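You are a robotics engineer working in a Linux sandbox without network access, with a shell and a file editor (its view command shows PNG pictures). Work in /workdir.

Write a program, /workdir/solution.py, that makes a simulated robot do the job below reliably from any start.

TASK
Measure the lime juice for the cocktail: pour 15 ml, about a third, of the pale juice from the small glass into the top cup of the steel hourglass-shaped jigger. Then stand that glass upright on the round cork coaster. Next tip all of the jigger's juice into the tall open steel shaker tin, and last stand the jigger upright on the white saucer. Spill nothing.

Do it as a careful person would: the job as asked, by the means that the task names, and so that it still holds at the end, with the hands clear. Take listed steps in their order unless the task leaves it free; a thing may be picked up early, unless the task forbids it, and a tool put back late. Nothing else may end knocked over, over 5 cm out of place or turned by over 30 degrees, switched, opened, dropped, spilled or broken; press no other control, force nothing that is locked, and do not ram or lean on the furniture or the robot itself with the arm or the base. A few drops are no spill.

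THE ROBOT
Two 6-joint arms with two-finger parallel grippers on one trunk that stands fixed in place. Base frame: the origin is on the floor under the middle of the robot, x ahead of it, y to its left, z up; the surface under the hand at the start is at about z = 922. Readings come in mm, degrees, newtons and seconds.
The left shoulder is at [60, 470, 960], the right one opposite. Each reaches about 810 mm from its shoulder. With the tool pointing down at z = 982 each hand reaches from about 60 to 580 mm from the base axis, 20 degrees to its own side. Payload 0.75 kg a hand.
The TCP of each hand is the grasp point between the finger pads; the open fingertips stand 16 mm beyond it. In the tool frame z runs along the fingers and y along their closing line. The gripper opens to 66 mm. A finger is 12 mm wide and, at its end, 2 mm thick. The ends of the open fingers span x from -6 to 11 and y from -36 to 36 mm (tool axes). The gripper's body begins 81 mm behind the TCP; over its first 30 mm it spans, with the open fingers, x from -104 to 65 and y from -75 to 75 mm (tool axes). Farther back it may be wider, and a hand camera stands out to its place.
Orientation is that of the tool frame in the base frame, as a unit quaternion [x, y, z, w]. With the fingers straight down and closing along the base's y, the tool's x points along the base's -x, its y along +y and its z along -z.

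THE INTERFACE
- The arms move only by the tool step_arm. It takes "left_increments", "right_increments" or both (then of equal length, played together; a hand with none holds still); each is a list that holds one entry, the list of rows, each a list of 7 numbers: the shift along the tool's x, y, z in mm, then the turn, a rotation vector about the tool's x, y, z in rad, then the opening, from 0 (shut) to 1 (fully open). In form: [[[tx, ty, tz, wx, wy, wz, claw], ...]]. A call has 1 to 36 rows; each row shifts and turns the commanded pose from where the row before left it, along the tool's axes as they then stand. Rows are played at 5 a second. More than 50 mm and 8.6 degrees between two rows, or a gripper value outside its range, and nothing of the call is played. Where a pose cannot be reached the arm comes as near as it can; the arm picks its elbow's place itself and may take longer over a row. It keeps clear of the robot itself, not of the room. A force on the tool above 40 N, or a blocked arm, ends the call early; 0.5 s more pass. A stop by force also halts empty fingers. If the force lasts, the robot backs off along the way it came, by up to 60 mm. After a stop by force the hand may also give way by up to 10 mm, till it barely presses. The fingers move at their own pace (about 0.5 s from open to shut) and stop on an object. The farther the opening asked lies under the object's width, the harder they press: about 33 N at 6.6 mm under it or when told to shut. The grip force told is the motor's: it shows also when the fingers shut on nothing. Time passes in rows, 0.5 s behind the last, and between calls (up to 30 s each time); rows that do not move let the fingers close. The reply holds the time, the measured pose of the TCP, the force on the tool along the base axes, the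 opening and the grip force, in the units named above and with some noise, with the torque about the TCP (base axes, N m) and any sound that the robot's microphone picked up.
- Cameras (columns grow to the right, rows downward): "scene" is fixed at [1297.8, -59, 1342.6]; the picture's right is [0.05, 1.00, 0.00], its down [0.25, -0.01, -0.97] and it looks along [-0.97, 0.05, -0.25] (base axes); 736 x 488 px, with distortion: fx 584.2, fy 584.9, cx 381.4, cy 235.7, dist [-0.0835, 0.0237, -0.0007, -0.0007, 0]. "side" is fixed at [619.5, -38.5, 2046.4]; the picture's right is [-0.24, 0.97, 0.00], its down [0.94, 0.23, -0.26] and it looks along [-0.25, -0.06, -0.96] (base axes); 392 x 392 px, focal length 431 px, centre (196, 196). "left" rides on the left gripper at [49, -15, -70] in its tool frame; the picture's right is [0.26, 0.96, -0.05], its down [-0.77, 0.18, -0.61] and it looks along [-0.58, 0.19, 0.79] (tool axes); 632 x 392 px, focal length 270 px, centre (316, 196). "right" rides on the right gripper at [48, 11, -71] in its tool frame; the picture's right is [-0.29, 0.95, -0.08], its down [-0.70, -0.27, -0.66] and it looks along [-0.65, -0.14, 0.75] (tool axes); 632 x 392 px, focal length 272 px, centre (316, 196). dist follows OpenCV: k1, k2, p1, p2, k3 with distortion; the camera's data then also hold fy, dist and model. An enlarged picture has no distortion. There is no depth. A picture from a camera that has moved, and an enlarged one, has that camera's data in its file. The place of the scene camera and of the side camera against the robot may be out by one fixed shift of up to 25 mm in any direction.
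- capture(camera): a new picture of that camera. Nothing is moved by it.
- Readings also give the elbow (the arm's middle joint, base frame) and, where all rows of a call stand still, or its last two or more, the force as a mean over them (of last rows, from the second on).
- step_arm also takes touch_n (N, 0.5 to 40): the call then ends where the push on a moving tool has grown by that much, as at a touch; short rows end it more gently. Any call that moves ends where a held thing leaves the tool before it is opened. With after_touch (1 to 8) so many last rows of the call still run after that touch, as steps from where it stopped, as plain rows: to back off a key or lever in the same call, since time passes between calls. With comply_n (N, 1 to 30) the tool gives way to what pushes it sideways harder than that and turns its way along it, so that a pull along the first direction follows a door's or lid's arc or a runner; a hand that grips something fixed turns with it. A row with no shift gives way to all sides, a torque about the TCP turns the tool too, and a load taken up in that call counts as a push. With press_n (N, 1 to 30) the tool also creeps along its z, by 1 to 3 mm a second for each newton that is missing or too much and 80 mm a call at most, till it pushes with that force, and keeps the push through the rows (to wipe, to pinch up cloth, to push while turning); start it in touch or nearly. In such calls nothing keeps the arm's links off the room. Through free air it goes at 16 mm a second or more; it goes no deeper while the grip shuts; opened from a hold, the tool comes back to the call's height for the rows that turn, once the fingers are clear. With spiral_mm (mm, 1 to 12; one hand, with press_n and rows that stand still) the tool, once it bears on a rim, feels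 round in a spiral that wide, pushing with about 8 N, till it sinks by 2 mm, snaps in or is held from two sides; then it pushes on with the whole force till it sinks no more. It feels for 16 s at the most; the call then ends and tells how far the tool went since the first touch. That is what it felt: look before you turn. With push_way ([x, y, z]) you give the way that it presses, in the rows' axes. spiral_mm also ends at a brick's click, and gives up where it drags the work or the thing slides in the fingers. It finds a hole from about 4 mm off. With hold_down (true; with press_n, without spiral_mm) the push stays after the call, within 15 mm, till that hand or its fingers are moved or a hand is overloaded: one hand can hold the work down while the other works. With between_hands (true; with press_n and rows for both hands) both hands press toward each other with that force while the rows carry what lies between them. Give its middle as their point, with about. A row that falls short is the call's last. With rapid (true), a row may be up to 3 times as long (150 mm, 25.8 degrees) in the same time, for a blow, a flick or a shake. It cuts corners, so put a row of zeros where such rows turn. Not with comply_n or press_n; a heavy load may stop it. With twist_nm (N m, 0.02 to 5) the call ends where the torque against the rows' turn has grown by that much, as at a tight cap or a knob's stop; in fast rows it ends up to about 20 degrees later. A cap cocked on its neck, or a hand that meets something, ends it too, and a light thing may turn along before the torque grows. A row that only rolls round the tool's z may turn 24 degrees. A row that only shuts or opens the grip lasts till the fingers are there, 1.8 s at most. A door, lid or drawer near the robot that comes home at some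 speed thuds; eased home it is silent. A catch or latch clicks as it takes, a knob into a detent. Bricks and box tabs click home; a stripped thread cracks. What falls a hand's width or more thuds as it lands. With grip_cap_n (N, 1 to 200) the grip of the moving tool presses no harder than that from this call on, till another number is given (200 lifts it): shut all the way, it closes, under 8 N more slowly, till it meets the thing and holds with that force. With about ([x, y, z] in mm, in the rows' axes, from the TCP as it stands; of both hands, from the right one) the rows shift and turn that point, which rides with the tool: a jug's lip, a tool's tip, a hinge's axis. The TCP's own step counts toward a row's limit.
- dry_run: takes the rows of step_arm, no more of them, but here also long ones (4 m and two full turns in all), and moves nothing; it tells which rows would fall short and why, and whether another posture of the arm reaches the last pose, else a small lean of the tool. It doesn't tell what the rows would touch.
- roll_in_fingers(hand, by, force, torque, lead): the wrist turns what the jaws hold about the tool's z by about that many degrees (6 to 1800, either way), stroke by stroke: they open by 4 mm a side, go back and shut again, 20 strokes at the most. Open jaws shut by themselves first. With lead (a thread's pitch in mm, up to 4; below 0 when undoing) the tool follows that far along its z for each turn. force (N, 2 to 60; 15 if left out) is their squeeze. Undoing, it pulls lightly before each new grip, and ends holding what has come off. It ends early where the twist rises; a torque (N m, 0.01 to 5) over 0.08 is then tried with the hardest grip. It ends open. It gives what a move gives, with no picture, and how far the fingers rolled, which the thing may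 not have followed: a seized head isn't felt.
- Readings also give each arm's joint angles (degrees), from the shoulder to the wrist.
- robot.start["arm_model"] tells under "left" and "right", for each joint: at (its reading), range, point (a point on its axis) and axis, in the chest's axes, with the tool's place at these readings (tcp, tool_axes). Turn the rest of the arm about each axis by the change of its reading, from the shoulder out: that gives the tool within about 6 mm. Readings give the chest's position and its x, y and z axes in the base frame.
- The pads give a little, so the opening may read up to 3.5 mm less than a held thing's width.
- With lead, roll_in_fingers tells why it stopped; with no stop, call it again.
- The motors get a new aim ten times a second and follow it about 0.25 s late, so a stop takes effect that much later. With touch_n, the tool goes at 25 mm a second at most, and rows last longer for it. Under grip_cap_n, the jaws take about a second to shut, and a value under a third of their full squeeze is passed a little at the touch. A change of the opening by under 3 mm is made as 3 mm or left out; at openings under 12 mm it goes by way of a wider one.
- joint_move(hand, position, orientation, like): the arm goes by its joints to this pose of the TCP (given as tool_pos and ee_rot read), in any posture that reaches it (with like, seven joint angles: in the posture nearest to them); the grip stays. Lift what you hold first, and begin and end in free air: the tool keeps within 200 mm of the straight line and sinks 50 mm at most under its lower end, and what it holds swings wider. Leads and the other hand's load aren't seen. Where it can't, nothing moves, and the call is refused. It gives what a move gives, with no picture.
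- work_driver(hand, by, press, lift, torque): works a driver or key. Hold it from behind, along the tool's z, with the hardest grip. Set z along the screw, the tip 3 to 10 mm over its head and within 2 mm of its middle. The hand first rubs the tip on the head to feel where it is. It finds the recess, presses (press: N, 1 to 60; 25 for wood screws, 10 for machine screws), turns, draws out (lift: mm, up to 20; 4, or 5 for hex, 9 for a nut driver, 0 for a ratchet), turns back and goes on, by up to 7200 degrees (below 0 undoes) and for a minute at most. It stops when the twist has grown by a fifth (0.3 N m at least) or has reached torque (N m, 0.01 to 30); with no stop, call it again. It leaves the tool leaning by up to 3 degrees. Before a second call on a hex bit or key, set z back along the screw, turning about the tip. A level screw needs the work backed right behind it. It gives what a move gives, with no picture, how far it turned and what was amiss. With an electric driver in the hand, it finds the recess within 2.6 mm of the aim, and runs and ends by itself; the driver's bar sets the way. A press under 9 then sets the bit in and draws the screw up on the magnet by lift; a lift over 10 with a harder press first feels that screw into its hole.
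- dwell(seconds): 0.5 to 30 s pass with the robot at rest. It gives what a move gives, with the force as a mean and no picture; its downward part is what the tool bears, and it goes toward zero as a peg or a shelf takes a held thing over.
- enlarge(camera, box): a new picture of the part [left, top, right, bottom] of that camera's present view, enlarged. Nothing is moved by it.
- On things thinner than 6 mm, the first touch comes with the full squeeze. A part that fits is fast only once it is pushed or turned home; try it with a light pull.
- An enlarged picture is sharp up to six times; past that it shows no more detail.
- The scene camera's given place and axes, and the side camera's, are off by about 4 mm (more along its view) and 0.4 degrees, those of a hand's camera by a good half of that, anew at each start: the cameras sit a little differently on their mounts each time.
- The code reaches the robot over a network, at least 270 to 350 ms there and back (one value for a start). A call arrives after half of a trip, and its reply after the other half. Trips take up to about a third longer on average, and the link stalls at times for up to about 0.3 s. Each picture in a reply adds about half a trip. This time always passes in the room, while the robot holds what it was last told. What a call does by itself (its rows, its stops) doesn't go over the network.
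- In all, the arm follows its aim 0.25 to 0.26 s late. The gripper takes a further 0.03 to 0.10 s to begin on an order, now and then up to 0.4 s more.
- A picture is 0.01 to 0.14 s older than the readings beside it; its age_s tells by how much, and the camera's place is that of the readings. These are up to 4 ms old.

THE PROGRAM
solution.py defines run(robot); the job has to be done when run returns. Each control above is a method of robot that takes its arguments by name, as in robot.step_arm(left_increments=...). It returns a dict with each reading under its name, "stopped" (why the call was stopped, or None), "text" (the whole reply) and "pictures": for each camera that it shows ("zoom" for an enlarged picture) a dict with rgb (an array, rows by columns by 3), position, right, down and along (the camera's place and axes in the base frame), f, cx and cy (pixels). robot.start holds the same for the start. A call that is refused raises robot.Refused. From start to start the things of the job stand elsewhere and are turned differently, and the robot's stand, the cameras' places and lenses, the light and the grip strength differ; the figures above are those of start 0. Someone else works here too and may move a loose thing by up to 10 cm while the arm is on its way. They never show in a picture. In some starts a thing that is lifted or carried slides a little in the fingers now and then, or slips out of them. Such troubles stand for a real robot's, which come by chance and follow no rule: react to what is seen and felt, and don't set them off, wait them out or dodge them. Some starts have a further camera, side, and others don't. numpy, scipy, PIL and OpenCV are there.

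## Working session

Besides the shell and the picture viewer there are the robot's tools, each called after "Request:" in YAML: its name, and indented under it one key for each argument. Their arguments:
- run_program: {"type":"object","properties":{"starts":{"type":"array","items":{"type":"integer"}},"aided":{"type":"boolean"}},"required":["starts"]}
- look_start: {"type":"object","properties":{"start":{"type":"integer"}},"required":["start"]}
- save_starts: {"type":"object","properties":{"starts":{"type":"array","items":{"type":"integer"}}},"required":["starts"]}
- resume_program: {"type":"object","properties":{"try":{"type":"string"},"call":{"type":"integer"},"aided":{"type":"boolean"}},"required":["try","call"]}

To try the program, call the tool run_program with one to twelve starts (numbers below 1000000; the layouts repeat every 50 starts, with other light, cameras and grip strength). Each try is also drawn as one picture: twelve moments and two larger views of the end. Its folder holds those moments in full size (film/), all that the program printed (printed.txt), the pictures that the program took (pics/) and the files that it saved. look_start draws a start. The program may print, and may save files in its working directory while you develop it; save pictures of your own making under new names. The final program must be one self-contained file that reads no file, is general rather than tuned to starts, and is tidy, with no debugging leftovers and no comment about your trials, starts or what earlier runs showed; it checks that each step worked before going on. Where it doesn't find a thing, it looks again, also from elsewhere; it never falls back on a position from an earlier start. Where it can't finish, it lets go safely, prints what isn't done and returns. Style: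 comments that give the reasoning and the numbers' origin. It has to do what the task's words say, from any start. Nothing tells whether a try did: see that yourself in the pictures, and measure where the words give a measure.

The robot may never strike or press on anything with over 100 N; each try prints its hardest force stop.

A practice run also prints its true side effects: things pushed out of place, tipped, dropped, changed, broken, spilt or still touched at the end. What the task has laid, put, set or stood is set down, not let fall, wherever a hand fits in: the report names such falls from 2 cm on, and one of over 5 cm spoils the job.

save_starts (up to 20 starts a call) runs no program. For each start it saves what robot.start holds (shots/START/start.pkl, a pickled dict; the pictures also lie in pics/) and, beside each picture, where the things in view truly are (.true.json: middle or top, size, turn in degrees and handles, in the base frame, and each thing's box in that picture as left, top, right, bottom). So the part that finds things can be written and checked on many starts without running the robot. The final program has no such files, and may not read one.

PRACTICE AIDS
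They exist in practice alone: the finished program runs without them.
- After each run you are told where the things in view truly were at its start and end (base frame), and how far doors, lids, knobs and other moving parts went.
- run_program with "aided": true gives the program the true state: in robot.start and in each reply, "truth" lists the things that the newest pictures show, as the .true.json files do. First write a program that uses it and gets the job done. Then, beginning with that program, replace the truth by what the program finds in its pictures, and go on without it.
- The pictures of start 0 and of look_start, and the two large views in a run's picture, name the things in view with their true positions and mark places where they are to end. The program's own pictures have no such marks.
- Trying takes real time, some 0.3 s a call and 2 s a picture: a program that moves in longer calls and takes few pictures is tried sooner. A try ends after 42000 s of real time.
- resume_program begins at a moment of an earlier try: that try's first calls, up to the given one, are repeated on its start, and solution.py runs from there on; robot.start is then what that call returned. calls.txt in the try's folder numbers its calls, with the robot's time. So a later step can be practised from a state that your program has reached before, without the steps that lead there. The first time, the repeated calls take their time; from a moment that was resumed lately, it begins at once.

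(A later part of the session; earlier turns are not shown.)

```bash
cd /workdir && cat parts/40_plan.py parts/45_counter.py
```

```text
# ---------------------------------------------------------------------------------------------
# Planning
# ---------------------------------------------------------------------------------------------

# How a vessel may be held: the fingers' pitch below level, the height, and its width there. The
# glass is taken just over its belly, the jigger at its waist or, to reach past things, by its cup.
Hold = namedtuple("Hold", "pitch height width")
HOLDS = {"glass": [Hold(pitch, 42, 58) for pitch in (22, 26, 30, 35, 42, 50, 60, 70, 80, 90, 105)],
         "jigger": [Hold(pitch, 74, 17) for pitch in (10, 16, 22, 28, 34, 40)]
         + [Hold(pitch, 104, 35) for pitch in (10, 20, 28, 35, 42, 50)]}
# A vessel waits poised at a tilt that spills nothing, and is tipped as far as its last tilt by a
# roll of the wrist alone. At the aim tilt it runs hardest; its lip is then inset from the near rim
# of what it fills and at a height over it.
Pour = namedtuple("Pour", "poised aim last insets heights")
STAND_OFF = 85  # the open hand looks at a vessel from this far back before it closes in
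SEAT = 6  # the coaster's top and the saucer's well lie this high
REST = np.array([0.0, -30, 80, 0, 110, 0])  # drawn up, behind the counter's edge
IMPOSSIBLE = 1e4  # a strain above this is beyond some limit
RELAY = 5  # the strain that is worth setting a vessel down and taking it anew
Leg = namedtuple("Leg", "arm hold pours foot")


def strain(value, limit, easy):
    """0 where the value is easy, rising without bound toward its limit."""
    return 1 / np.clip((value - limit) / (easy - limit), 1e-9, 1) - 1


def upright(places):
    """Frames from rows of x, y, z and heading."""
    return Frame(places[..., :3], about(Z, places[..., 3]))


def raised(frame, mm):
    return Frame(frame.p + mm * Z, frame.R)


def backed(tool, mm, slope=0):
    """The tool drawn back, so many degrees more steeply than along its own axis."""
    return Frame(tool(-mm * about(Y, slope)[..., 2]), tool.R)


def lifted(tool):
    """High enough to clear the saucer's rim, and a little nearer, to spare the arm's reach."""
    return backed(raised(tool, 25), 18)


def grip_of(hold):
    """The vessel's frame in tool axes."""
    return Frame(hold.height * Z, about(Y, 90 + hold.pitch)).inverse()


def pour_of(vessel):
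    """How the vessel is poured. Of its insets and heights the first is the best."""
    if vessel.kind == "jigger":  # in one brisk stream, which lands some 30 mm ahead of the lip
        return Pour(18, 65, 104, (32, 26), (40, 50, 60, 72))
    # The glass's stream falls nearly straight, into a mouth of 44 mm. With its lip 13 mm over the
    # middle of that, its side would touch the rim.
    brim = brim_tilt(vessel.ml)
    return Pour(brim - 7, brim + 5, brim + 9, (21,), (19, 21, 23, 26, 30))


def roll_for(tool, grip, tilt):
    """How far the tool must roll for the held vessel to have that tilt, to the same side."""
    axis, up = grip.R[:, 2], tool.R[..., 2, :]
    now = wrapped(bearing(axis) - bearing(up))
    cosine = ((np.cos(np.radians(tilt)) - axis[2] * up[..., 2])
              / np.maximum(length(axis[:2]) * length(up[..., :2]), 1e-9))
    return np.sign(now) * np.degrees(np.arccos(np.clip(cosine, -1, 1))) - now


class Planner:
    """Rates and chooses the moves of one arm: as it is, or as if it had a vessel in some hold."""

    def __init__(self, counter, arm, vessel=None, hold=None):
        self.arm, self.z, self.vessel = arm, counter.z, vessel or arm.load
        self.grip, self.width = (grip_of(hold), hold.width) if hold else (arm.grip, arm.width)
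        self.things = [thing for thing in counter.things if thing is not self.vessel]
        self.known = np.array([thing.p[:2] for thing in counter.things if thing.kind in OF_THE_JOB])
        other = counter.other(arm)
        self.other = list(zip(*other.balls(other.joints, other.width)))[1::2]

    def strain(self, q, loaded, target=None):
        """How hard each posture is. The hand and its load may come close to the target."""
        span = (UPPER_ARM + FOREARM) * np.cos(np.radians(q[..., 2] - CRANK) / 2)
        total = (strain(abs(q[..., 0]), 130, 110) + strain(q[..., 1], 68, 60)
                 + strain(q[..., 1], -80, -60) + strain(q[..., 2], 165, 150)
                 + strain(span, 603, 570)  # a stretched arm sags and can't correct
                 + strain(q[..., 4], 10, 24) + strain(q[..., 4], 122, 112)  # nor a straight wrist
                 + strain(abs(q[..., 3]), 170, 150) + strain(abs(q[..., 5]), 171, 160))
        possible = total < IMPOSSIBLE
        total[possible] += self.closeness(q[possible], loaded, target)
        return total

    def closeness(self, q, loaded, target):
        centres, radii = self.arm.balls(q, self.width if loaded else FULL_OPENING)
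        # The target is looked at from close by, so it needs less room than the usual 40 mm.
        room = np.where(np.arange(len(radii)) < FINGER_BALLS, 6, 25)
        if loaded:
            shape = self.vessel.shape
            z = np.linspace(18, shape.height - 18, 5)
            held = links(self.arm.shoulder, q[:, None])[2] @ self.grip
            centres = np.concatenate([centres, held(z[:, None] * Z)], 1)
            radii, room = np.r_[radii, np.interp(z, shape.z, shape.r)], np.r_[room, [6] * 5]
        heights = centres[..., 2] - radii - self.z
        # Away from the job's things the counter holds others, up to 170 mm tall, that aren't sought.
        hand = centres[:, :HAND_BALLS]
        away = length(hand[:, ::3, None, :2] - self.known).min(2).repeat(3, 1)
        heights[:, :HAND_BALLS] -= np.clip(np.minimum(away - 170, hand[..., 0] - 200), 0, 175)
        gaps = np.ones(len(q))
        for thing in self.things:
            distances = (thing.distance(centres) - radii) / (room if thing is target else 40)
            gaps = np.minimum(gaps, distances.min(1))
        for centre, radius in self.other:
            distances = length(centres[:, ::2] - centre) - radii[::2] - radius
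            gaps = np.minimum(gaps, distances.min(1) / 40 - 1)
        return strain(heights.min(1), 6, 28) + 1.5 * strain(gaps, 0.12, 1)

    def rate(self, paths, loaded, target=None):
        """The strain of each joint path: its worst, and no joint may jump."""
        jumps = abs(np.diff(paths, axis=-2)).max((-1, -2))
        return self.strain(paths, loaded, target).max(-1) + strain(jumps, 60, 35)

    def holding(self, frames):
        """The joint angles that put the vessel at these frames."""
        return self.arm.solve(frames @ self.grip.inverse())

    def best_stand(self, foot, base=None):
        """The least strain of taking or leaving the vessel there, and its heading and slope."""
        ways = grid(np.arange(-180, 180, 4), (0, -25, 25, 50))
        heading, slope = ways.T
        tools = Frame(foot, about(Z, heading)) @ self.grip.inverse()
        steps = [backed(tools, mm, slope) for mm in np.linspace(STAND_OFF, 0, 4)]
        places = np.stack([step.p for step in steps + [raised(tools, 12), lifted(tools)]], 1)
        paths = self.arm.solve(Frame(places, tools.R[:, None]))
        # From a steep slope the hand's camera sees less of the vessel.
        strains = (self.rate(paths, False, base) + abs(paths[:, -1, 3:]).sum(1) / 1000
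                   + (slope / 45) ** 2)
        return strains.min(), *ways[strains.argmin()]

    def pour_paths(self, target, ways):
        """Joint paths from upright beside the target to poised (the 5th point) and on to the end.

        A way is the heading of the stream, the vessel's spin about its axis, inset and height.
        """
        vessel, pour = self.vessel, pour_of(self.vessel)
        heading, spin, inset, height = ways.T[..., None]
        ahead = about(Z, heading)[..., 0]
        lip = Frame(target.axis_point(1) + height[..., None] * Z
                    + (inset[..., None] - target.size * target.shape.r[-1]) * ahead,
                    about(Z, heading) @ about(Y, pour.aim))
        to_foot = -vessel.size * np.array([vessel.shape.r[-1], 0, vessel.shape.height])
        aimed = lip @ Frame(to_foot, about(Z, spin)) @ self.grip.inverse()
        tilts = np.r_[[pour.poised] * 4, np.linspace(pour.poised, pour.last, 6)]
        axes = aimed.R @ about(Z, roll_for(aimed, self.grip, tilts))
        axis = axes @ self.grip.R[:, 2]
        righting = unit(np.cross(axis, Z)) * np.arccos(np.clip(axis[..., 2:], -1, 1))
        shares = np.r_[np.linspace(1, 0, 5), [0] * 5][:, None]
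        paths = self.arm.solve(Frame(aimed.p + shares * (10 * Z - 35 * ahead),
                                     turned(shares * righting) @ axes))
        swerves = wrapped(bearing(axis[:, -1]) - bearing(axis[:, 6]))
        return paths, np.where(abs(np.degrees(length(righting)) - tilts).max(1) < 1, swerves, 180)

    def best_pour(self, target):
        """The least strain of tipping the vessel into the target, and the way to do it."""
        pour = pour_of(self.vessel)
        spins = np.outer((1, -1), np.arange(40, 101, 10)).ravel()
        ways = grid(np.arange(-180, 180, 10), spins, pour.insets, pour.heights)
        paths, swerves = self.pour_paths(target, ways)
        # A stream that swerves or falls far may miss a narrow mouth, and it must miss the fingers.
        worse = ways[:, 3] - pour.heights[0] + pour.insets[0] - ways[:, 2]
        strains = (swerves ** 2 + 120 * worse) / target.shape.radius ** 2
        shape, fingers = self.vessel.shape, hand_balls(self.width, 0)[:FINGER_BALLS]
        lips = self.grip(about(Z, -ways[:, 1:2]) @ (shape.r[-1], 0, shape.height))
        strains += strain((length(lips - fingers[:, :3]) - fingers[:, 3]).min(1), 3, 26)
        strains[strains > 8] = np.inf
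        strains[strains <= 8] += self.rate(paths[strains <= 8], True, target)
        return strains.min(), ways[strains.argmin()]

    def route(self, start, goal, posture, low, high):
        """An easy joint path between two points of any space that posture turns into joints.

        It leads through points that are scattered from low to high around the straight way.
        """
        random, loaded = np.random.default_rng(0), self.vessel is not None
        found = []
        for count in (80, 300, 900):
            nodes = start + random.random((count, 1)) * (goal - start)
            nodes += random.uniform(low, high, nodes.shape) * random.random((count, 1)) ** 0.5
            nodes = np.vstack([start, goal, nodes[self.strain(posture(nodes), loaded) < 6]])
            spans = length((nodes[:, None] - nodes) / np.subtract(high, low))
            linked = spans <= np.sort(spans)[:, :12].max(1)
            linked[:2] = True
            a, b = np.nonzero(np.triu(linked | linked.T, 1))
            paths = posture(np.linspace(nodes[a], nodes[b], 18, axis=1))
            strains = (self.strain(paths[:, 1:], loaded).mean(1)
                       + strain(abs(np.diff(paths, axis=1)).max((1, 2)), 50, 25))
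            costs = np.zeros_like(spans)
            costs[a, b] = np.where(strains < IMPOSSIBLE, 0.1 + spans[a, b] * (1 + 3 * strains), 0)
            total, towards = dijkstra(costs, False, 1, True)
            if np.isfinite(total[0]):
                stops = [0]
                while stops[-1] != 1:
                    stops.append(towards[stops[-1]])
                path = posture(np.vstack([np.linspace(nodes[i], nodes[j], 50)
                                          for i, j in zip(stops, stops[1:])]))
                strains = self.strain(path[2:], loaded)
                found.append((strains.max(), path))
                if strains.max() < 1 + strains[[0, -1]].max():
                    break
        worst, path = min(found, key=lambda pair: pair[0], default=(np.inf, None))
        LOG("route", self.arm.side, count, worst)  #D
        if worst > IMPOSSIBLE:
            raise NoRoom(f"the {self.arm.side} arm has no free way")
        return path

    def viewpoints(self, point, distances, elevations, blockers=()):
        """Postures in which the hand camera looks at the point, the easiest first.

        blockers: centres and radii of balls that it has to see past, besides the things.
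        """
        distance, elevation, heading, roll = grid(distances, elevations, np.arange(-180, 180, 15),
                                                  np.arange(-180, 180, 30)).T
        sight = about(Z, heading) @ about(Y, 90 + elevation) @ about(Z, roll)
        # The fingers fill the picture's lower part, so it looks 12 degrees over its own axis.
        cameras = Frame(point - distance[:, None] * sight[..., 2], sight @ about(X, -12))
        q = self.arm.solve(cameras @ self.arm.mount.inverse())
        strains = self.strain(q, False) + distance / 150 + abs(elevation - elevations[0]) / 30
        strains += abs(q - self.arm.joints).sum(1) / 1000
        q, strains, eyes = (v[strains < IMPOSSIBLE] for v in (q, strains, cameras.p))
        if not len(q):
            raise Trouble(f"the {self.arm.side} hand finds no place to look from")
        line = np.linspace(point, eyes, 16, axis=1)[:, 2:]
        gaps = [thing.distance(line) for thing in self.things if thing.distance(point) > 40]
        gaps += [length(line - centre) - radius for centre, radius in zip(*blockers)]
        return q[np.argsort(strains + np.minimum(strain(np.min(gaps, (0, 2)), 0, 25), 10))]


def free_spots(counter, vessel):
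    """Free places for the vessel. They lie between things, so there is counter under them."""
    feet = np.array([(*thing.p[:2], counter.z) for thing in counter.standing
                     if thing.kind in OF_THE_JOB + ("shaker lid", "liqueur bottle")])
    spots = []
    for spot in np.linspace(feet[:, None], feet, 7).reshape(-1, 3):
        if (all(length(spot - thing.p) > thing.shape.radius + vessel.shape.radius + 15
                for thing in counter.standing if thing is not vessel)
                and all(length(spot - other) > 35 for other in spots)):
            spots.append(spot)
    return spots


def next_leg(counter, vessel, target, base):
    """The first leg of the easiest way to pour into the target, if any, and end on the base.

    Where no one hold serves for all of it, the vessel is set down on the counter in between.
    """
    holders = [(arm, hold) for arm in counter.arms.values() for hold in HOLDS[vessel.kind]]
    planners = [Planner(counter, arm, vessel, hold) for arm, hold in holders]
    firm = np.array([hold.height < 100 for _, hold in holders])  # a full cup can't be held so
    pours = np.array([planner.best_pour(target)[0] if target and is_firm else np.inf
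                      for planner, is_firm in zip(planners, firm)])
    ends = [vessel.p, base.p + SEAT * Z]
    for feet in (ends, ends + free_spots(counter, vessel)):
        stands = np.array([[planner.best_stand(foot, base)[0] for foot in feet]
                           for planner in planners]) + ~firm[:, None]
        plain = stands[:, :, None] + stands[:, None]  # by holder, from foot and to foot
        main = plain + pours[:, None, None] if target else plain
        extra = (plain.min(0) + RELAY) * (1 - np.eye(len(feet)))
        totals = extra[0, :, None] + main.min(0) + extra[:, 1]
        if totals.min() < RELAY:
            break
    if totals.min() > IMPOSSIBLE:
        raise Trouble(f"no arm has room to handle the {vessel.kind}")
    i, j = np.unravel_index(totals.argmin(), totals.shape)
    k, foot = (plain[:, 0, i].argmin(), feet[i]) if i else (main[:, 0, j].argmin(), feet[j])
    LOG("leg", vessel.kind, totals.min(), (int(i), int(j)), holders[k][0].side, holders[k][1], "take", stands[k, 0], "pour", pours[k], "put", stands[k, i or j], foot)  #D
    return Leg(*holders[k], pours=bool(target) and not i, foot=None if foot is ends[1] else foot)

# ---------------------------------------------------------------------------------------------
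# Keeping track of the counter
# ---------------------------------------------------------------------------------------------

# From these postures the left hand, high above all bottles, overlooks the counter.
OVERVIEWS = np.array([(-22, 0, 46, 0, 85, -165), (-40, 10, 36, 0, 75, -165),
                      (-58, 10, 36, 0, 80, -165)], float)
FIXED_CAMERA = Doubt(15, 0.4, 2.5)  # as told: up to 25 mm and about 0.4 degrees
# Corners of a finger, outward from its pad, with some room for the camera's mounting.
FINGER = np.array([(x, y, z) for z, xs, ys in [(18, (-6, 11), (-1, 5)), (-52, (-30, 30), (4, 29))]
                   for x in xs for y in ys], float)


class Counter:
    """What is known of the things on the counter, and the cameras that tell it."""

    def __init__(self, robot):
        self.robot, self.pictures = robot, robot.start["pictures"]
        self.arms = {side: Arm(robot, side) for side in ("left", "right")}
        self.fixed = {name: stated_camera(self.pictures[name])
                      for name in ("side", "scene") if name in self.pictures}
        self.things, self.z = [], COUNTER_Z
        for side, arm in self.arms.items():
            # The open fingers in its picture tell where the camera truly sits on the hand.
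            fit([View(self.pictures[side], arm.mount)], [OpenFingers()],
                shifts_of([arm.mount], 2.5), reaches=(8, 6, 4, 3, 2))

    def __getitem__(self, kind):
        return next(thing for thing in self.things if thing.kind == kind)

    @property
    def standing(self):
        held = [arm.load for arm in self.arms.values()]
        return [thing for thing in self.things if thing not in held]

    def other(self, arm):
        return self.arms["right" if arm.side == "left" else "left"]

    def view(self, name, subjects=(), tiles=1):
        """A new view, enlarged on the subjects, each a middle and a radius; None if out of sight.

        With tiles it is joined from that many enlargements each way, for more detail.
        """
        arm, stated = self.arms.get(name), self.pictures[name]
        camera = arm.tool @ arm.mount if arm else self.fixed[name]
        low, high = np.zeros(2), np.array(stated["rgb"].shape[1::-1])
        if subjects:
            local = camera.local(np.array([middle for middle, _ in subjects]))
            scale = stated["f"] / np.maximum(local[:, 2:], 1)
            pixels = local[:, :2] * scale + (stated["cx"], stated["cy"])
            radii = scale * [[radius] for _, radius in subjects]
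            low, high = np.clip([(pixels - radii).min(0), (pixels + radii).max(0)], low, high)
        if min(high - low) < 16:
            return None
        corners = low + grid(range(tiles), range(tiles)) * (high - low) / tiles
        boxes = np.clip([corners - 3, corners + (high - low) / tiles + 3], low, high)
        parts = [self.robot.enlarge(camera=name, box=box)["pictures"]["zoom"]
                 for box in np.hstack(boxes).astype(int).tolist()]
        view = View(joined(parts), camera)
        for some in self.arms.values():
            if some is arm:
                finger = FINGER + Y * arm.width / 2
                view.mask(hulls=[arm.tool(finger * (1, side, 1)) for side in (1, -1)])
            else:
                view.mask(balls=np.column_stack(some.balls(some.joints, some.width)))
        return view

    def doubt(self, arm):
        """A hand camera swings about the wrist: by up to 6 degrees till the arm is calibrated."""
        wrist = arm.mount.local(-HAND * Z)
        if arm.load:  # that hides too much for the picture to know better than the joints
            return Doubt(4, 0.1, 0, wrist)
        return Doubt(4, 0.8, 0, wrist) if arm.sightings else Doubt(15, 4, 8, wrist)

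    def calibrate(self, arm, readings, view):
        depths = [view.camera.local(thing.axis_point(0.5))[2] for thing in self.standing
                  if (matched_share([view], thing, self.things) or 0) > 0.25]
        if depths:
            arm.calibrate(readings, view.camera, min(depths))

    def survey(self):
        """Find all things and the counter's height, and bring the cameras into line."""
        arm, readings = self.arms["left"], {}
        arm.follow([REST], TRAVELLING)
        self.other(arm).follow([REST], TRAVELLING)
        doubts = {self.view(name, tiles=3 if name == "side" else 2): FIXED_CAMERA
                  for name in self.fixed}
        for posture in OVERVIEWS:
            arm.follow(np.linspace(arm.joints, posture, 20), TRAVELLING)
            view = self.view(arm.side)
            doubts[view], readings[view] = self.doubt(arm), arm.readings
        for v in doubts: SHOW("raw", v, [], readings=readings.get(v))  #D
        self.things = find_layout(doubts)
        self.z = self.things[0].p[2]
        read_level(list(doubts), self["glass"], self.things)
        self["glass"].ml = volume_at(self["glass"].level)
        for view in readings:
            self.calibrate(arm, readings[view], view)
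        for t in self.things: LOG(t.kind, t.p, t.size, matched_share(list(doubts), t, self.things))  #D
        for v in doubts: SHOW("survey", v, self.things)  #D

    def track(self, views, thing):
        """Seek a thing that doesn't show where it was. True if it clearly stands elsewhere."""
        views = coarse(views, thing)
        others = [other for other in self.things if other is not thing]
        if (matched_share(views, thing, others) or 1) > 0.27:
            return False
        steps = np.arange(-120, 121, 60)  # it may have been moved by 100 mm
        places, found = evidence_map(views, thing.kind, thing.p[2],
                                     thing.p[:2] + grid(steps, steps), others)
        for other in self.standing:
            if other is not thing and abs(other.p[2] - thing.p[2]) < SEAT / 2:
                found[overlaps(thing.kind, places, other)] = -np.inf
        moved = found.max() > 30 + 2 * max(evidence(views, thing, others, blur=1.2)[0], 0)
        LOG("  track", thing.kind, matched_share(views, thing, others), "found", found.max(), places[found.argmax()] - thing.p, "MOVED" if moved else "")  #D
        if moved:
            thing.p = places[found.argmax()]
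        return moved

    def track_load(self, arm, views):
        """Find the load in the views, the first its hand's. True if it has moved in the fingers.

        The pads let it slide along them and swing about their closing line.
        """
        load, tool = arm.load, views[0].camera @ arm.mount.inverse()
        slides = grid(np.arange(-20, 21, 2), [0], np.arange(-14, 15, 2)) @ tool.R.T
        swings = np.arange(-24, 25, 3)

        def moved(slide, swing):
            trial = copy(load)
            trial.move(slide, np.radians(swing) * tool.R[:, 1], tool.p)
            return trial

        def refined(i, j):
            trial = moved(slides[j], swings[i])
            freedoms = shifts_of([trial], 0.5)
            if swings[i]:
                freedoms += turns_of([trial], 1, tool.p, [tool.R[:, 1]])
            fit(views, [trial], freedoms, self.standing, (2, 1.5, 1, 0.7))
            return evidence(views, trial, self.standing)[0] + found[i, j], trial

        # A small move is likelier, and stray edges in the glass can speak for a swing by up to 30.
        costs = length(slides) + (30 * load.shape.clear * (swings != 0) + abs(swings))[:, None]
        found = [evidence(coarse(views, load), moved(ORIGIN, swing), self.standing, slides, 1.2)
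                 for swing in swings] - costs
        picks = np.unravel_index([costs.argmin(), *np.argsort(-found, None)[:7]], costs.shape)
        _, best = max(map(refined, *picks), key=lambda pair: pair[0])
        slid = length(best.p - load.p) + length(best.axis_point(1) - load.axis_point(1)) > 3
        LOG("  load", len(views), (best(load.local(tool.p)) - tool.p) @ tool.R, np.degrees(rotation_vector(best.R @ load.R.T) @ tool.R[:, 1]), "SLID" if slid else "")  #D
        load.place(best)
        arm.grip = tool.inverse() @ load
        return slid

    def align(self, arm, view, others):
        """Shift a hand's camera to where it best sees the things and the others see its load."""
        view.camera.place(arm.tool @ arm.mount)
        if not arm.sightings:
            return self.doubt(arm).align(view, self.standing)
        arm.carry_along()
        shifts = grid(*[np.arange(-18, 19, 3)] * 3)
        found = sum(evidence(coarse([view], thing), thing, self.things, -shifts, 1.2)
                    for thing in self.standing) - 0.15 * length(shifts) ** 2
        if arm.load and others:
            found += evidence(coarse(others, arm.load), arm.load, self.things, shifts, 1.2)
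        freedoms = self.doubt(arm).freedoms(view.camera, arm.load)
        Freedom(freedoms[0].frames, shifts[found.argmax()]).apply(1)
        fit([view] + others, self.things, freedoms, self.things, (8, 5, 3))

    def look(self, arms=(), subject=None, close=False):
        """Bring all up to date by these hands' cameras and the fixed ones, and give the views."""
        framed = [subject] if close else self.things
        around = [(thing.axis_point(0.7), 140) for thing in framed]
        hands = {arm: self.view(arm.side) for arm in arms}
        views = [self.view(name, around) for name in self.fixed]
        views = [view for view in views if view] + list(hands.values())
        for _ in range(2):
            changes = []
            for arm, view in hands.items():
                others = [other for other in views if other is not view]
                self.align(arm, view, others)
                if arm.load:
                    changes.append(self.track_load(arm, [view] + others))
            changes += [self.track(views, thing) for thing in self.standing if thing in framed]
            if not any(changes):
                break
        freedoms = [f for thing in self.standing if thing in framed
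                    for f in shifts_of([thing], 2, (X, Y))]
        for arm, view in hands.items():
            freedoms += self.doubt(arm).freedoms(view.camera, arm.load)
        fit(views, self.things, freedoms, self.things)
        for arm, view in hands.items():
            was, subject = arm.tool, subject or arm.load  #D
            arm.calibrate(arm.readings, view.camera, length((arm.load or subject).p - view.camera.p))
            LOG("look", arm.side, subject.kind, "tool", arm.tool.p - was.p, np.degrees(rotation_vector(arm.tool.R @ was.R.T)), "shares", np.array([matched_share([v.coarse(subject.p)], subject, self.things) or -1 for v in views]))  #D
            arm.carry_along()
            if arm.load: LOG("  grip", arm.grip.inverse().p, np.degrees(np.arcsin(arm.grip.R[1:, 2])), "tilt", arm.load.tilt, np.array([matched_share([v.coarse(arm.load.p)], arm.load, self.things) or -1 for v in views]))  #D
        TRUTH(self, [SHOW("look", v, self.things) for v in views][0])  #D
        return views

    def shows(self, views, thing):
        """Whether the views show the thing where it is thought to be."""
        return evidence(coarse(views, thing), thing, self.things)[0] > 10
```

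```bash
cd /workdir && cat parts/10_geometry.py parts/25_survey.py
```

```text
# ---------------------------------------------------------------------------------------------
# Geometry
# ---------------------------------------------------------------------------------------------

AXES = X, Y, Z = np.eye(3)
ORIGIN = np.zeros(3)


def length(v):
    return np.linalg.norm(v, axis=-1)


def unit(v):
    return v / np.maximum(length(v), 1e-9)[..., None]


def turned(rotation_vector):
    v = np.asarray(rotation_vector, float)
    return Rotation.from_rotvec(v.reshape(-1, 3)).as_matrix().reshape(v.shape + (3,))


def about(axis, degrees):
    return turned(np.radians(degrees)[..., None] * axis)


def rotation_vector(matrix):
    return Rotation.from_matrix(matrix).as_rotvec()


def bearing(v):
    return np.degrees(np.arctan2(v[..., 1], v[..., 0]))


def wrapped(degrees):
    return (degrees + 180) % 360 - 180


def grid(*axes):
    return np.stack(np.meshgrid(*axes, indexing="ij"), -1).reshape(-1, len(axes)).astype(float)


def ring(z, radius, weight, step):
    """Points, tangents and weights along a level circle round the z axis."""
    a = np.linspace(0, 2 * np.pi, max(12, int(2 * np.pi * radius / step)), endpoint=False)
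    return (np.c_[radius * np.cos(a), radius * np.sin(a), z + 0 * a],
            np.c_[-np.sin(a), np.cos(a), 0 * a], weight + 0 * a)


class Frame:
    """A place p with axes R. Both may have leading dimensions, to hold many frames at once."""

    def __init__(self, p=ORIGIN, R=AXES):
        self.p, self.R = np.array(p, float), np.array(R, float)

    def __call__(self, points):
        return self.p + (self.R @ np.asarray(points, float)[..., None])[..., 0]

    def __matmul__(self, other):
        return Frame(self(other.p), self.R @ other.R)

    def local(self, points):
        return (points - self.p) @ self.R

    def inverse(self):
        return Frame(-self.p @ self.R, self.R.T)

    def place(self, other):
        self.p, self.R = other.p, other.R

    def move(self, shift, turn, centre):
        self.p = centre + turned(turn) @ (self.p - centre) + shift
        self.R = turned(turn) @ self.R


class Shape:
    """A turned shape.

    wall: (height, radius) of its outer side. rings: (height, radius, weight) of the circles that
    show as edges; inner: the same for those that its own wall doesn't hide.
    """
    ROOM = 100  # distances from the shape are tabled this far out

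    def __init__(self, wall, rings, inner=(), clear=False, keep_out=None):
        self.z, self.r = np.array(wall, float).T
        self.rings, self.inner, self.clear = list(rings), list(inner), clear
        self.height, self.radius = self.z[-1], self.r.max()
        z, r = np.array(keep_out or wall, float).T
        rows = np.interp(np.arange(z[-1] + self.ROOM), z, r, right=-1)
        solid = np.arange(r.max() + self.ROOM) <= rows[:, None]
        self.distances = distance_transform_edt(~solid) - distance_transform_edt(solid)

    def distance(self, radius, z):
        rows, columns = self.distances.shape
        return self.distances[np.clip(z, 0, rows - 1).astype(int),
                              np.clip(radius, 0, columns - 1).astype(int)]

    def hides(self, points, eye, margin=-0.3):
        """Which of the points the shape hides from the eye."""
        ray = unit(eye - points)
        middle = ((Z * self.height / 2 - points) * ray).sum(1)
        steps = middle[:, None] + np.linspace(-1, 1, 41) * np.hypot(self.height / 2, self.radius)
        under_rim = (self.height - 0.5 - points[:, 2]) / np.maximum(ray[:, 2], 1e-3)
        steps = np.maximum(np.c_[steps, under_rim], 3)
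        x, y, z = np.moveaxis(points[:, None] + steps[..., None] * ray[:, None], -1, 0)
        inside = np.hypot(x, y) < np.interp(z, self.z, self.r + margin, -1, -1)
        return (inside & (steps < length(eye - points)[:, None])).any(1)

    def outline(self, eye, step):
        """The edges that are seen from the eye, each as points, tangents and weights."""
        parts = [ring(*r, step) for r in self.rings]
        z = np.arange(step / 2, self.height - 0.1, step)
        r = np.interp(z, self.z, self.r)
        slope = (np.interp(z + 0.1, self.z, self.r) - r) / 0.1
        # The wall turns out of sight where the angle from the eye's side has this cosine.
        cosine = (r + slope * (eye[2] - z)) / (length(eye[:2]) + 1e-6)
        z, r, slope, cosine = np.array([z, r, slope, cosine])[:, abs(cosine) < 0.97]
        for side in (1, -1):
            a = np.arctan2(eye[1], eye[0]) + side * np.arccos(cosine)
            out = np.c_[np.cos(a), np.sin(a), 0 * a]
            parts.append((out * r[:, None] + Z * z[:, None], out * slope[:, None] + Z, 1 + 0 * z))
        points, tangents, weights = map(np.concatenate, zip(*parts))
        seen = ~self.hides(points, eye)
        inner = [ring(*r, step) for r in self.inner]
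        return [(points[seen], tangents[seen], weights[seen])] + inner


# The shapes were measured in enlarged pictures. Each thing's size is fitted anew in the survey.
MEZCAL = [(0, 39), (4, 40), (200, 40), (225, 34), (250, 17), (265, 15), (350, 15)]
SHAPES = {
    "glass": Shape([(0, 22.2), (26, 28.7), (33, 29.4), (42, 29.3), (61, 28.4), (72.3, 27.5)],
                   [(1.5, 22.5, 1), (6, 23.6, 1)], [(72.1, 27, 1.5)], clear=True),
    "jigger": Shape([(0, 22.6), (73, 7.7), (77, 8.2), (121.6, 22)],
                    [(121.4, 21.9, 1.5), (77, 8.7, 1.5), (0.1, 22.6, 1)]),
    "tin": Shape([(0, 31), (4, 32.3), (20, 33.4), (138, 42.6), (166, 43)],
                 [(165.6, 43, 1.5), (150.5, 45.2, 0.7), (0.1, 31, 0.7)]),
    "saucer": Shape([(0, 35), (18.5, 75)], [(18.5, 75, 1)], [(6, 31, 0.6), (5.7, 34, 0.6)]),
    "coaster": Shape([(0, 48.5), (6, 48.5)], [(6, 48.3, 0.8), (0, 48.5, 0.8)]),
    "shaker lid": Shape([(0, 46.5), (33, 45.7), (42, 42), (55, 28.5), (95, 29)],
                        [(95, 29, 1.5), (55.8, 28.5, 0.7), (37, 44.1, 0.7), (0, 46.5, 1)]),
    "martini glass": Shape([(0, 36), (3, 36), (10, 7), (85, 7), (165, 55)],
                           [(165, 54.5, 1.5)], [(2, 36, 0.7)], clear=True,
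                           keep_out=[(0, 37), (8, 37), (15, 16), (90, 16), (165, 56)]),
    "liqueur bottle": Shape([(0, 44), (6, 46.5), (120, 49), (145, 44), (165, 30), (180, 14.5),
                             (218, 13)], [(218, 13, 1), (1, 45, 1)]),
    # Its pourer, 65 mm tall, may point any way.
    "mezcal bottle": Shape(MEZCAL, [(350, 15, 1), (1, 39.5, 1)],
                           keep_out=MEZCAL + [(380, 17), (416, 25)]),
    "bottle cap": Shape([(0, 15.7), (24, 15.7)], [(24, 15.2, 1.5), (0, 15.7, 1)]),
}
ON_COUNTER = list(SHAPES) + ["martini glass"]  # there are two of those
OF_THE_JOB = ("glass", "jigger", "tin", "saucer", "coaster")
# (height, radius) of the inner walls of the glass and of the jigger's top cup
HOLLOWS = {"glass": np.array([(4.5, 21.9), (26, 27.4), (34, 28.2), (61, 27.3), (72.3, 26.4)]).T,
           "jigger": np.array([(77, 7.4), (121.6, 21.4)]).T}
USUAL_LEVEL = 30.5  # some 50 ml, of which 15 are about a third, stand this high in the glass


class Thing(Frame):
    """A thing of a known kind; its origin is the middle of its foot."""

    def __init__(self, kind, p, R=AXES):
        super().__init__(p, R)
        self.kind, self.shape, self.size = kind, SHAPES[kind], 1.0
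        # Cork is too speckled for edges of brightness, but it is yellower than the counter.
        self.by_hue = kind == "coaster"
        # How high the juice stands, as its edge shows through the glass, and how much there is.
        self.level, self.ml = USUAL_LEVEL if kind == "glass" else None, None

    @property
    def tilt(self):
        return np.degrees(np.arccos(min(self.R[2, 2], 1)))

    def axis_point(self, share):
        return self(Z * share * self.size * self.shape.height)

    def outline(self, eye, step):
        parts = self.shape.outline(self.local(eye) / self.size, step)
        if self.level and not self.tilt:  # in the hand it sways
            parts.append(ring(self.level, np.interp(self.level, *HOLLOWS[self.kind]), 1, step))
        points, tangents, weights = map(np.concatenate, zip(*parts))
        return self(points * self.size), tangents @ self.R.T, weights

    def hides(self, points, eye, margin=-0.3):
        ray, to_middle = unit(eye - points), self.axis_point(0.5) - points
        bound = np.hypot(self.shape.height / 2, self.shape.radius) + abs(margin)
        hidden = length(np.cross(ray, to_middle)) < bound
        if hidden.any():
            hidden[hidden] = self.shape.hides(self.local(points[hidden]) / self.size,
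                                              self.local(eye) / self.size, margin)
        return hidden

    def distance(self, points):
        """How far the points are from the thing as it stands upright."""
        x, y, z = np.moveaxis(points - self.p, -1, 0) / self.size
        return self.size * self.shape.distance(np.hypot(x, y), z)


class OpenFingers(Frame):
    """The edges of the open fingers that a hand camera sees against the room, in tool axes."""
    EDGES = np.array([[(8.1, 36.5, 15.3), (17.3, 55.1, -28.8)],
                      [(7.9, 33.2, 16.9), (-4.1, 33.2, 16.7)],
                      [(-2.7, 33.4, 14.5), (-25.7, 39.8, -49.3)]])
    by_hue = False

    def outline(self, eye, step):
        start, end = np.vstack([self.EDGES, self.EDGES * (1, -1, 1)]).swapaxes(0, 1)
        points = np.vstack([start + share * (end - start) for share in np.linspace(0.1, 0.9, 12)])
        return points, np.tile(unit(end - start), (12, 1)), np.ones(len(points))


# ---------------------------------------------------------------------------------------------
# Finding the things
# ---------------------------------------------------------------------------------------------

COUNTER_Z = 922.0  # as told; the survey finds the true height
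# The part of the counter that an arm can get at or brush against, in squares of 60 mm.
PATCHES = grid(np.arange(270, 830, 60), np.arange(-630, 631, 60))
IN_PATCH = grid(np.arange(-30, 30, 3), np.arange(-30, 30, 3), [0])


def evidence_map(views, kind, z, patches=PATCHES, others=()):
    """Places all over the patches, and the evidence for a thing of that kind at each."""
    things = [Thing(kind, (x, y, z)) for x, y in patches]
    return (np.concatenate([thing.p + IN_PATCH for thing in things]),
            np.concatenate([evidence(views, thing, others, IN_PATCH, 1.2) for thing in things]))


def overlaps(kind, places, thing):
    """Where a thing of that kind would stand in the given thing, by more than 5 mm."""
    a, b = SHAPES[kind], thing.shape
    z = np.linspace(0, min(a.height, b.height), 12)
    least = (np.interp(z, a.z, a.r) + np.interp(z, b.z, b.r)).max()
    return length(places - thing.p) < least - 5


def find_things(views, z):
    """The likeliest layout: the surest things are placed first and keep the others out."""
    maps = {kind: evidence_map(views, kind, z) for kind in SHAPES}
    things, missing = [], list(ON_COUNTER)
    while missing:
        kind = max(missing, key=lambda k: maps[k][1].max())
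        places, found = maps[kind]
        if found.max() < 10:
            break
        missing.remove(kind)
        things.append(Thing(kind, places[found.argmax()]))
        for other, (places, found) in maps.items():
            found[overlaps(other, places, things[-1])] = -np.inf
    return things


class Doubt:
    """How far a camera's stated place may be out, and the point that it swings about."""

    def __init__(self, mm, degrees, swing, pivot=ORIGIN):
        self.mm, self.degrees, self.swing, self.pivot = mm, degrees, swing, pivot

    def freedoms(self, camera, load=None):
        frames = [camera, load] if load else [camera]
        return shifts_of(frames, self.mm) + turns_of(frames, self.degrees, camera(self.pivot))

    def align(self, view, things):
        """Bring the view's camera into line with things whose places are taken as known."""
        stated = Frame(view.camera.p, view.camera.R)
        if self.swing:
            swing_camera(view, things, self.swing, view.camera(self.pivot))
        if self.degrees < 0.5:
            # A camera that is well aimed but out of place: make a shift of the swing.
            middle = np.mean([thing.p for thing in things], 0)
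            shift = middle - stated(view.camera.local(middle))
            view.camera.p, view.camera.R = stated.p + shift, stated.R
        fit([view], things, self.freedoms(view.camera), things)


def adjust(doubts, things):
    """Fit the things' places and sizes, the counter's height and all cameras to each other."""
    freedoms = shifts_of(things, 15, [Z])
    for view, doubt in doubts.items():
        freedoms += doubt.freedoms(view.camera)
    for thing in things:
        # Glass bends the light at its edges, which would make it seem 2% larger than it is.
        grow = 0.001 if thing.shape.clear else 0.02
        freedoms += shifts_of([thing], 5, (X, Y)) + [Freedom([thing], grow=grow)]
    fit(list(doubts), things, freedoms, things)


def find_layout(doubts):
    """The things on the counter, from views that are each out by their doubt.

    The views disagree at first, so one alone gives a first guess and the others are brought into
    line with that. Other views and heights are tried till all things of the job show clearly.
    """
    views = list(doubts)
    stated = [(view.camera.p, view.camera.R) for view in views]
    layouts = []
    for z, first in [(COUNTER_Z + dz, view) for dz in (0, -20, 20) for view in views]:
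        for view, place in zip(views, stated):
            view.camera.p, view.camera.R = place
        guess = find_things([first], z)[:7]
        if len(guess) < 3:
            continue
        for view in views:
            if view is not first:
                doubts[view].align(view, guess)
        adjust(doubts, guess)
        agreeing = {view: doubts[view] for view in views
                    if sum(evidence([view], thing, guess) for thing in guess) > 100}
        LOG("guess", z, views.index(first), [t.kind[:3] for t in guess], np.ravel([sum(evidence([view], thing, guess) for thing in guess) for view in views]))  #D
        if len(agreeing) < 2:
            continue
        things = find_things(list(agreeing), guess[0].p[2])
        for view, place in zip(views, stated):
            if view not in agreeing:
                view.camera.p, view.camera.R = place
                doubts[view].align(view, things)
        adjust(doubts, things)
        clear = sum((matched_share(views, thing, things) or 0) > 0.3
                    for thing in things if thing.kind in OF_THE_JOB)
        layouts.append(((clear, sum(evidence(views, thing, things)[0] for thing in things)),
                        things, [(view.camera.p, view.camera.R) for view in views]))
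        LOG("layout", layouts[-1][0])  #D
        if clear == len(OF_THE_JOB):
            break
    if not layouts:
        raise Trouble("the things on the counter could not be made out")
    _, things, places = max(layouts, key=lambda layout: layout[0])
    # The first guess has passed its camera's error on to all: take out what they have in common.
    common = np.mean([p - stated_p for (p, _), (stated_p, _) in zip(places, stated)], 0)
    for view, (p, R) in zip(views, places):
        view.camera.p, view.camera.R = p - common, R
    for thing in things:
        thing.p -= common
    return things
```

```bash
cd /workdir && cat parts/20_vision.py; cat sm.sh plan_all.sh build.py ed.py
```

```text
# ---------------------------------------------------------------------------------------------
# Matching outlines to pictures
# ---------------------------------------------------------------------------------------------

def stated_camera(picture):
    axes = np.c_[picture["right"], picture["down"], picture["along"]]
    return Frame(picture["position"], Rotation.from_matrix(axes).as_matrix())


def joined(parts):
    """One picture from enlargements that run from its upper left to its lower right."""
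    first, last = parts[0], parts[-1]

    def placing(part):
        k = first["f"] / part["f"]
        return np.array([[k, 0, first["cx"] - 0.5 - k * (part["cx"] - 0.5)],
                         [0, k, first["cy"] - 0.5 - k * (part["cy"] - 0.5)]])

    width, height = (int(v + 0.5) for v in placing(last) @ (*last["rgb"].shape[1::-1], 1))
    rgb = np.zeros((height, width, 3), np.uint8)
    for part in parts:
        cv2.warpAffine(part["rgb"], placing(part), (width, height), rgb, cv2.INTER_LINEAR,
                       cv2.BORDER_TRANSPARENT)
    return dict(first, rgb=rgb)


def yellowness(rgb):
    """About 0 for grey and 0.3 for cork, in light and in shade."""
    return np.log(rgb + np.float32(20)) @ np.float32((0.3, 0.7, -1))


def edge_field(image, shown, softness):
    """The edges' directions as doubled angles, so that the sense of a contrast doesn't matter.

    Strength is taken against the neighbourhood and the grain: a faint glass rim then counts as
    much as a black bottle's side, in any light. The third layer tells what is not masked.
    """
    soft = cv2.GaussianBlur(image, (0, 0), softness)
    gx, gy = (np.atleast_3d(cv2.Scharr(soft, -1, *way)) / 32 for way in ((1, 0), (0, 1)))
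    xx, yy, xy = (gx * gx).sum(2), (gy * gy).sum(2), (gx * gy).sum(2)
    energy = xx + yy
    grain = 12 * np.percentile(energy, 25) + 0.01
    scale = energy / 2 + cv2.GaussianBlur(energy, (0, 0), 2.5) + grain
    return np.dstack([xx - yy, 2 * xy, scale]) * (shown / scale)[..., None]


class View:
    """A picture without distortion, and the frame of its camera (right, down, along)."""

    def __init__(self, picture, camera):
        self.rgb, self.f, self.camera = picture["rgb"], picture["f"], camera
        self.centre = np.array([picture["cx"], picture["cy"]]) - 0.5
        self.size = np.array(self.rgb.shape[1::-1])
        self.shown = np.ones(self.rgb.shape[:2], np.uint8)
        self.edges, self.reduced = {}, {1: self}

    def coarse(self, point):
        """The view at about 1.2 mm a pixel near the point, which suits a search in 3 mm steps."""
        k = 2 ** (np.clip(np.round(2 * np.log2(length(point - self.camera.p) / 1.2 / self.f)),
                          -4, 0) / 2)
        if k not in self.reduced:
            rgb, shown = (cv2.resize(image, None, fx=k, fy=k, interpolation=cv2.INTER_AREA)
                          for image in (self.rgb, self.shown))
            cx, cy = k * (self.centre + 0.5)
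            self.reduced[k] = View(dict(rgb=rgb, f=k * self.f, cx=cx, cy=cy), self.camera)
            self.reduced[k].shown = shown
        return self.reduced[k]

    def project(self, points):
        d = self.camera.local(points)
        return self.centre + self.f * d[..., :2] / np.maximum(d[..., 2:], 1)

    def mask(self, hulls=(), balls=()):
        """Blank out convex bodies, each given by its corners, and balls (x, y, z, radius)."""
        for corners in hulls:
            hull = cv2.convexHull(self.project(corners).astype(np.int32))
            cv2.fillConvexPoly(self.shown, hull, 0)
        for ball in balls:
            depth = self.camera.local(ball[:3])[2]
            if depth > 2 * ball[3]:
                middle = tuple(int(v) for v in self.project(ball[:3]))
                cv2.circle(self.shown, middle, int(ball[3] * self.f / depth), 0, -1)

    @staticmethod
    def read(image, pixels):
        pixels = pixels.astype(np.float32)
        return cv2.remap(image, pixels[..., 0], pixels[..., 1], cv2.INTER_LINEAR)

    def field(self, by_hue, blur=0):
        if (by_hue, blur) not in self.edges:
            if blur:
                field = cv2.GaussianBlur(self.field(by_hue), (0, 0), blur)
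            elif by_hue:
                field = edge_field(12 * yellowness(self.rgb), self.shown, 1.4)
            else:
                field = edge_field(np.sqrt(self.rgb + np.float32(10)), self.shown, 0.7)
            self.edges[by_hue, blur] = field
        return self.edges[by_hue, blur]

    def agreement(self, pixels, normals, by_hue=False, blur=0):
        """For rows of pixels: about 1 on an edge across the normal, and 1 where not masked."""
        cosine, sine, shown = np.moveaxis(self.read(self.field(by_hue, blur), pixels), -1, 0)
        u, v = normals.T
        return cosine * (u * u - v * v) + sine * (2 * u * v), shown

    def normals(self, points, tangents):
        along = self.project(points + tangents / 2) - self.project(points - tangents / 2)
        return unit(along)[:, ::-1] * (1, -1)

    def trace(self, thing, others=(), step=None):
        """Points of the thing's outline that the others leave in sight, normals and weights."""
        eye = self.camera.p
        step = step or max(2.5, 5 * length(thing.p - eye) / self.f)
        points, tangents, weights = thing.outline(eye, step)
        seen = self.camera.local(points)[:, 2] > 10
        for other in others:
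            if other is not thing and not other.shape.clear:
                seen &= ~other.hides(points, eye)
        points, tangents = points[seen], tangents[seen]
        foreshortening = length(np.cross(tangents, unit(points - eye)))
        return points, self.normals(points, tangents), weights[seen] * foreshortening

    def match(self, thing, others=(), shifts=ORIGIN[None], blur=0.8, step=5.0):
        """For each shift of the thing: mm of its outline that lie on edges, and mm in sight."""
        points, normals, weights = self.trace(thing, others, step)
        if not len(points):
            return np.zeros((2, len(shifts)))
        pixels = self.project(points + shifts[:, None])
        return np.array(self.agreement(pixels, normals, thing.by_hue, blur)) @ weights * step


def coarse(views, thing):
    return [view.coarse(thing.axis_point(0.5)) for view in views]


def evidence(views, thing, others=(), shifts=ORIGIN[None], blur=0.8):
    """Above 0 where the pictures speak for the thing: clutter alone matches up to a fifth."""
    matched, in_sight = sum(view.match(thing, others, shifts, blur) for view in views)
    return matched - 0.2 * in_sight


def matched_share(views, thing, others=()):
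    """The share of the outline in sight that lies on edges; None if under 60 mm are in sight."""
    matched, in_sight = sum(view.match(thing, others) for view in views)[:, 0]
    return matched / in_sight if in_sight > 60 else None


class Freedom:
    """One unknown of a fit. It shifts, turns or grows some frames; 1 is its expected size."""

    def __init__(self, frames, shift=ORIGIN, turn=ORIGIN, grow=0.0, centre=None):
        self.frames, self.shift, self.turn, self.grow = frames, shift, turn, grow
        self.pivot = ORIGIN if centre is None else frames[0].local(centre)

    def motion(self, points):
        arm = points - self.frames[0](self.pivot)
        return self.shift + np.cross(self.turn, arm) + self.grow * arm

    def apply(self, amount):
        centre = self.frames[0](self.pivot)
        for frame in self.frames:
            frame.move(amount * self.shift, amount * self.turn, centre)
            if self.grow:
                frame.size *= 1 + amount * self.grow


def shifts_of(frames, mm, axes=AXES):
    return [Freedom(frames, shift=mm * axis) for axis in axes]


def turns_of(frames, degrees, centre=None, axes=AXES):
    return [Freedom(frames, turn=np.radians(degrees) * axis, centre=centre) for axis in axes]


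def fit(views, things, freedoms, others=(), reaches=(6, 4, 2.5, 1.5, 1.2)):
    """Use the freedoms to draw the things' outlines on to the edges near them.

    Each round looks along the outlines' normals over a shorter reach (in pixels, or in half mm
    where that is more) and weighs every edge that it meets, so stray ones do little harm.
    """
    used = np.zeros(len(freedoms))
    steps = np.linspace(-3, 3, 49)
    for reach in reaches:
        rows = []
        for view in views:
            for thing in things:
                points, normals, weights = view.trace(thing, others)
                if len(points) < 5:
                    continue
                pixels = view.project(points)
                span = reach * max(1, view.f / 2 / length(points.mean(0) - view.camera.p))
                slopes = np.zeros((len(points), len(freedoms)))
                for k, freedom in enumerate(freedoms):
                    sense = (thing in freedom.frames) - (view.camera in freedom.frames)
                    if sense:
                        moved = view.project(points + 0.01 * sense * freedom.motion(points))
                        slopes[:, k] = ((moved - pixels) * normals).sum(1) / (0.01 * span)
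                found, _ = view.agreement(pixels + span * steps[:, None, None] * normals, normals,
                                          thing.by_hue)
                rows.append((slopes, np.maximum(found.T, 0) ** 3, weights))
        if not rows:
            return
        slopes, edges, weights = map(np.concatenate, zip(*rows))
        change = np.zeros(len(freedoms))
        for width in np.geomspace(1, 0.5, 10):
            pull = edges * np.exp(-0.5 * ((steps - (slopes @ change)[:, None]) / width) ** 2)
            aim, strength = pull @ steps / (pull.sum(1) + 1e-9), pull.max(1)
            weight = 0.5 * weights * strength / (strength + 0.15) / width ** 2
            change = np.linalg.solve(slopes.T @ (slopes * weight[:, None]) + np.eye(len(change)),
                                     slopes.T @ (weight * aim) - used)
        used += change
        for freedom, amount in zip(freedoms, change):
            freedom.apply(amount)


def swing_camera(view, things, degrees, centre):
    """Turn a camera about a centre, by up to so many degrees, to where it best sees the things."""
    points, normals, weights = map(np.concatenate,
                                   zip(*(view.trace(thing, things, 12) for thing in things)))
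    pixels = view.project(points)
    near = (abs(pixels - view.size / 2) < 0.6 * view.size).all(1)
    if not near.any():
        return
    points, normals, weights, pixels = points[near], normals[near], weights[near], pixels[near]
    slopes = np.array([(view.project(points - 0.001 * np.cross(axis, points - centre)) - pixels)
                       / 0.001 for axis in view.camera.R.T], np.float32)
    angles = np.radians(np.linspace(-degrees, degrees, 29))
    turns = grid(angles, angles, angles[::2]).astype(np.float32)
    blur = round(max(2.0, 0.7 * view.f * (angles[1] - angles[0])), 1)
    found, _ = view.agreement(pixels.astype(np.float32) + np.tensordot(turns, slopes, 1),
                              normals.astype(np.float32), blur=blur)
    view.camera.move(ORIGIN, view.camera.R @ turns[np.argmax(found @ weights)], centre)

for d in runs/$1*; do echo == $d; grep -E "${2:-leg|pour |dose|after off|POURED|TROUBLE|STOP|SLID|MOVED|lowered}" $d/log.txt | sed 's/  */ /g; s/^\[[0-9]*\] //; s/Hold(pitch=//; s/height=//; s/, width=[0-9]*)//' | cut -c1-150; done
python3 t8.py 'range(0,40,2)' > o1 & python3 t8.py 'range(1,40,2)' > o2; wait; cat o1 o2 | sed 's/\[[ 0-9.-]* 9[0-9][0-9]\. *\]//g; s/  */ /g' | awk '$3>5 || /TROUBLE/' | cut -c1-200
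"build.py [final] [extra files]: join the parts into solution.py"
import glob,sys,re
final='final' in sys.argv
fs=[f for f in sorted(glob.glob('/workdir/parts/*.py')) if not(final and 'debug' in f)]+[a for a in sys.argv[1:] if a.endswith('.py')]
t='\n\n\n'.join(open(f).read().strip('\n') for f in fs)+'\n'
if final: t=''.join(l for l in t.splitlines(True) if not l.rstrip().endswith('#D'))
compile(t,'solution.py','exec')
open('/workdir/solution.py','w').write(t); print(len(t.splitlines()),'lines')
def sub(f,a,b,n=1):
    f='/workdir/parts/'+f if '/' not in f else f
    t=open(f).read(); assert t.count(a)==n,(f,a,t.count(a)); open(f,'w').write(t.replace(a,b))
def between(f,a,b,new):
    f='/workdir/parts/'+f; t=open(f).read(); i=t.index(a); j=t.index(b,i) if b else len(t); open(f,'w').write(t[:i]+new+t[j:])
```

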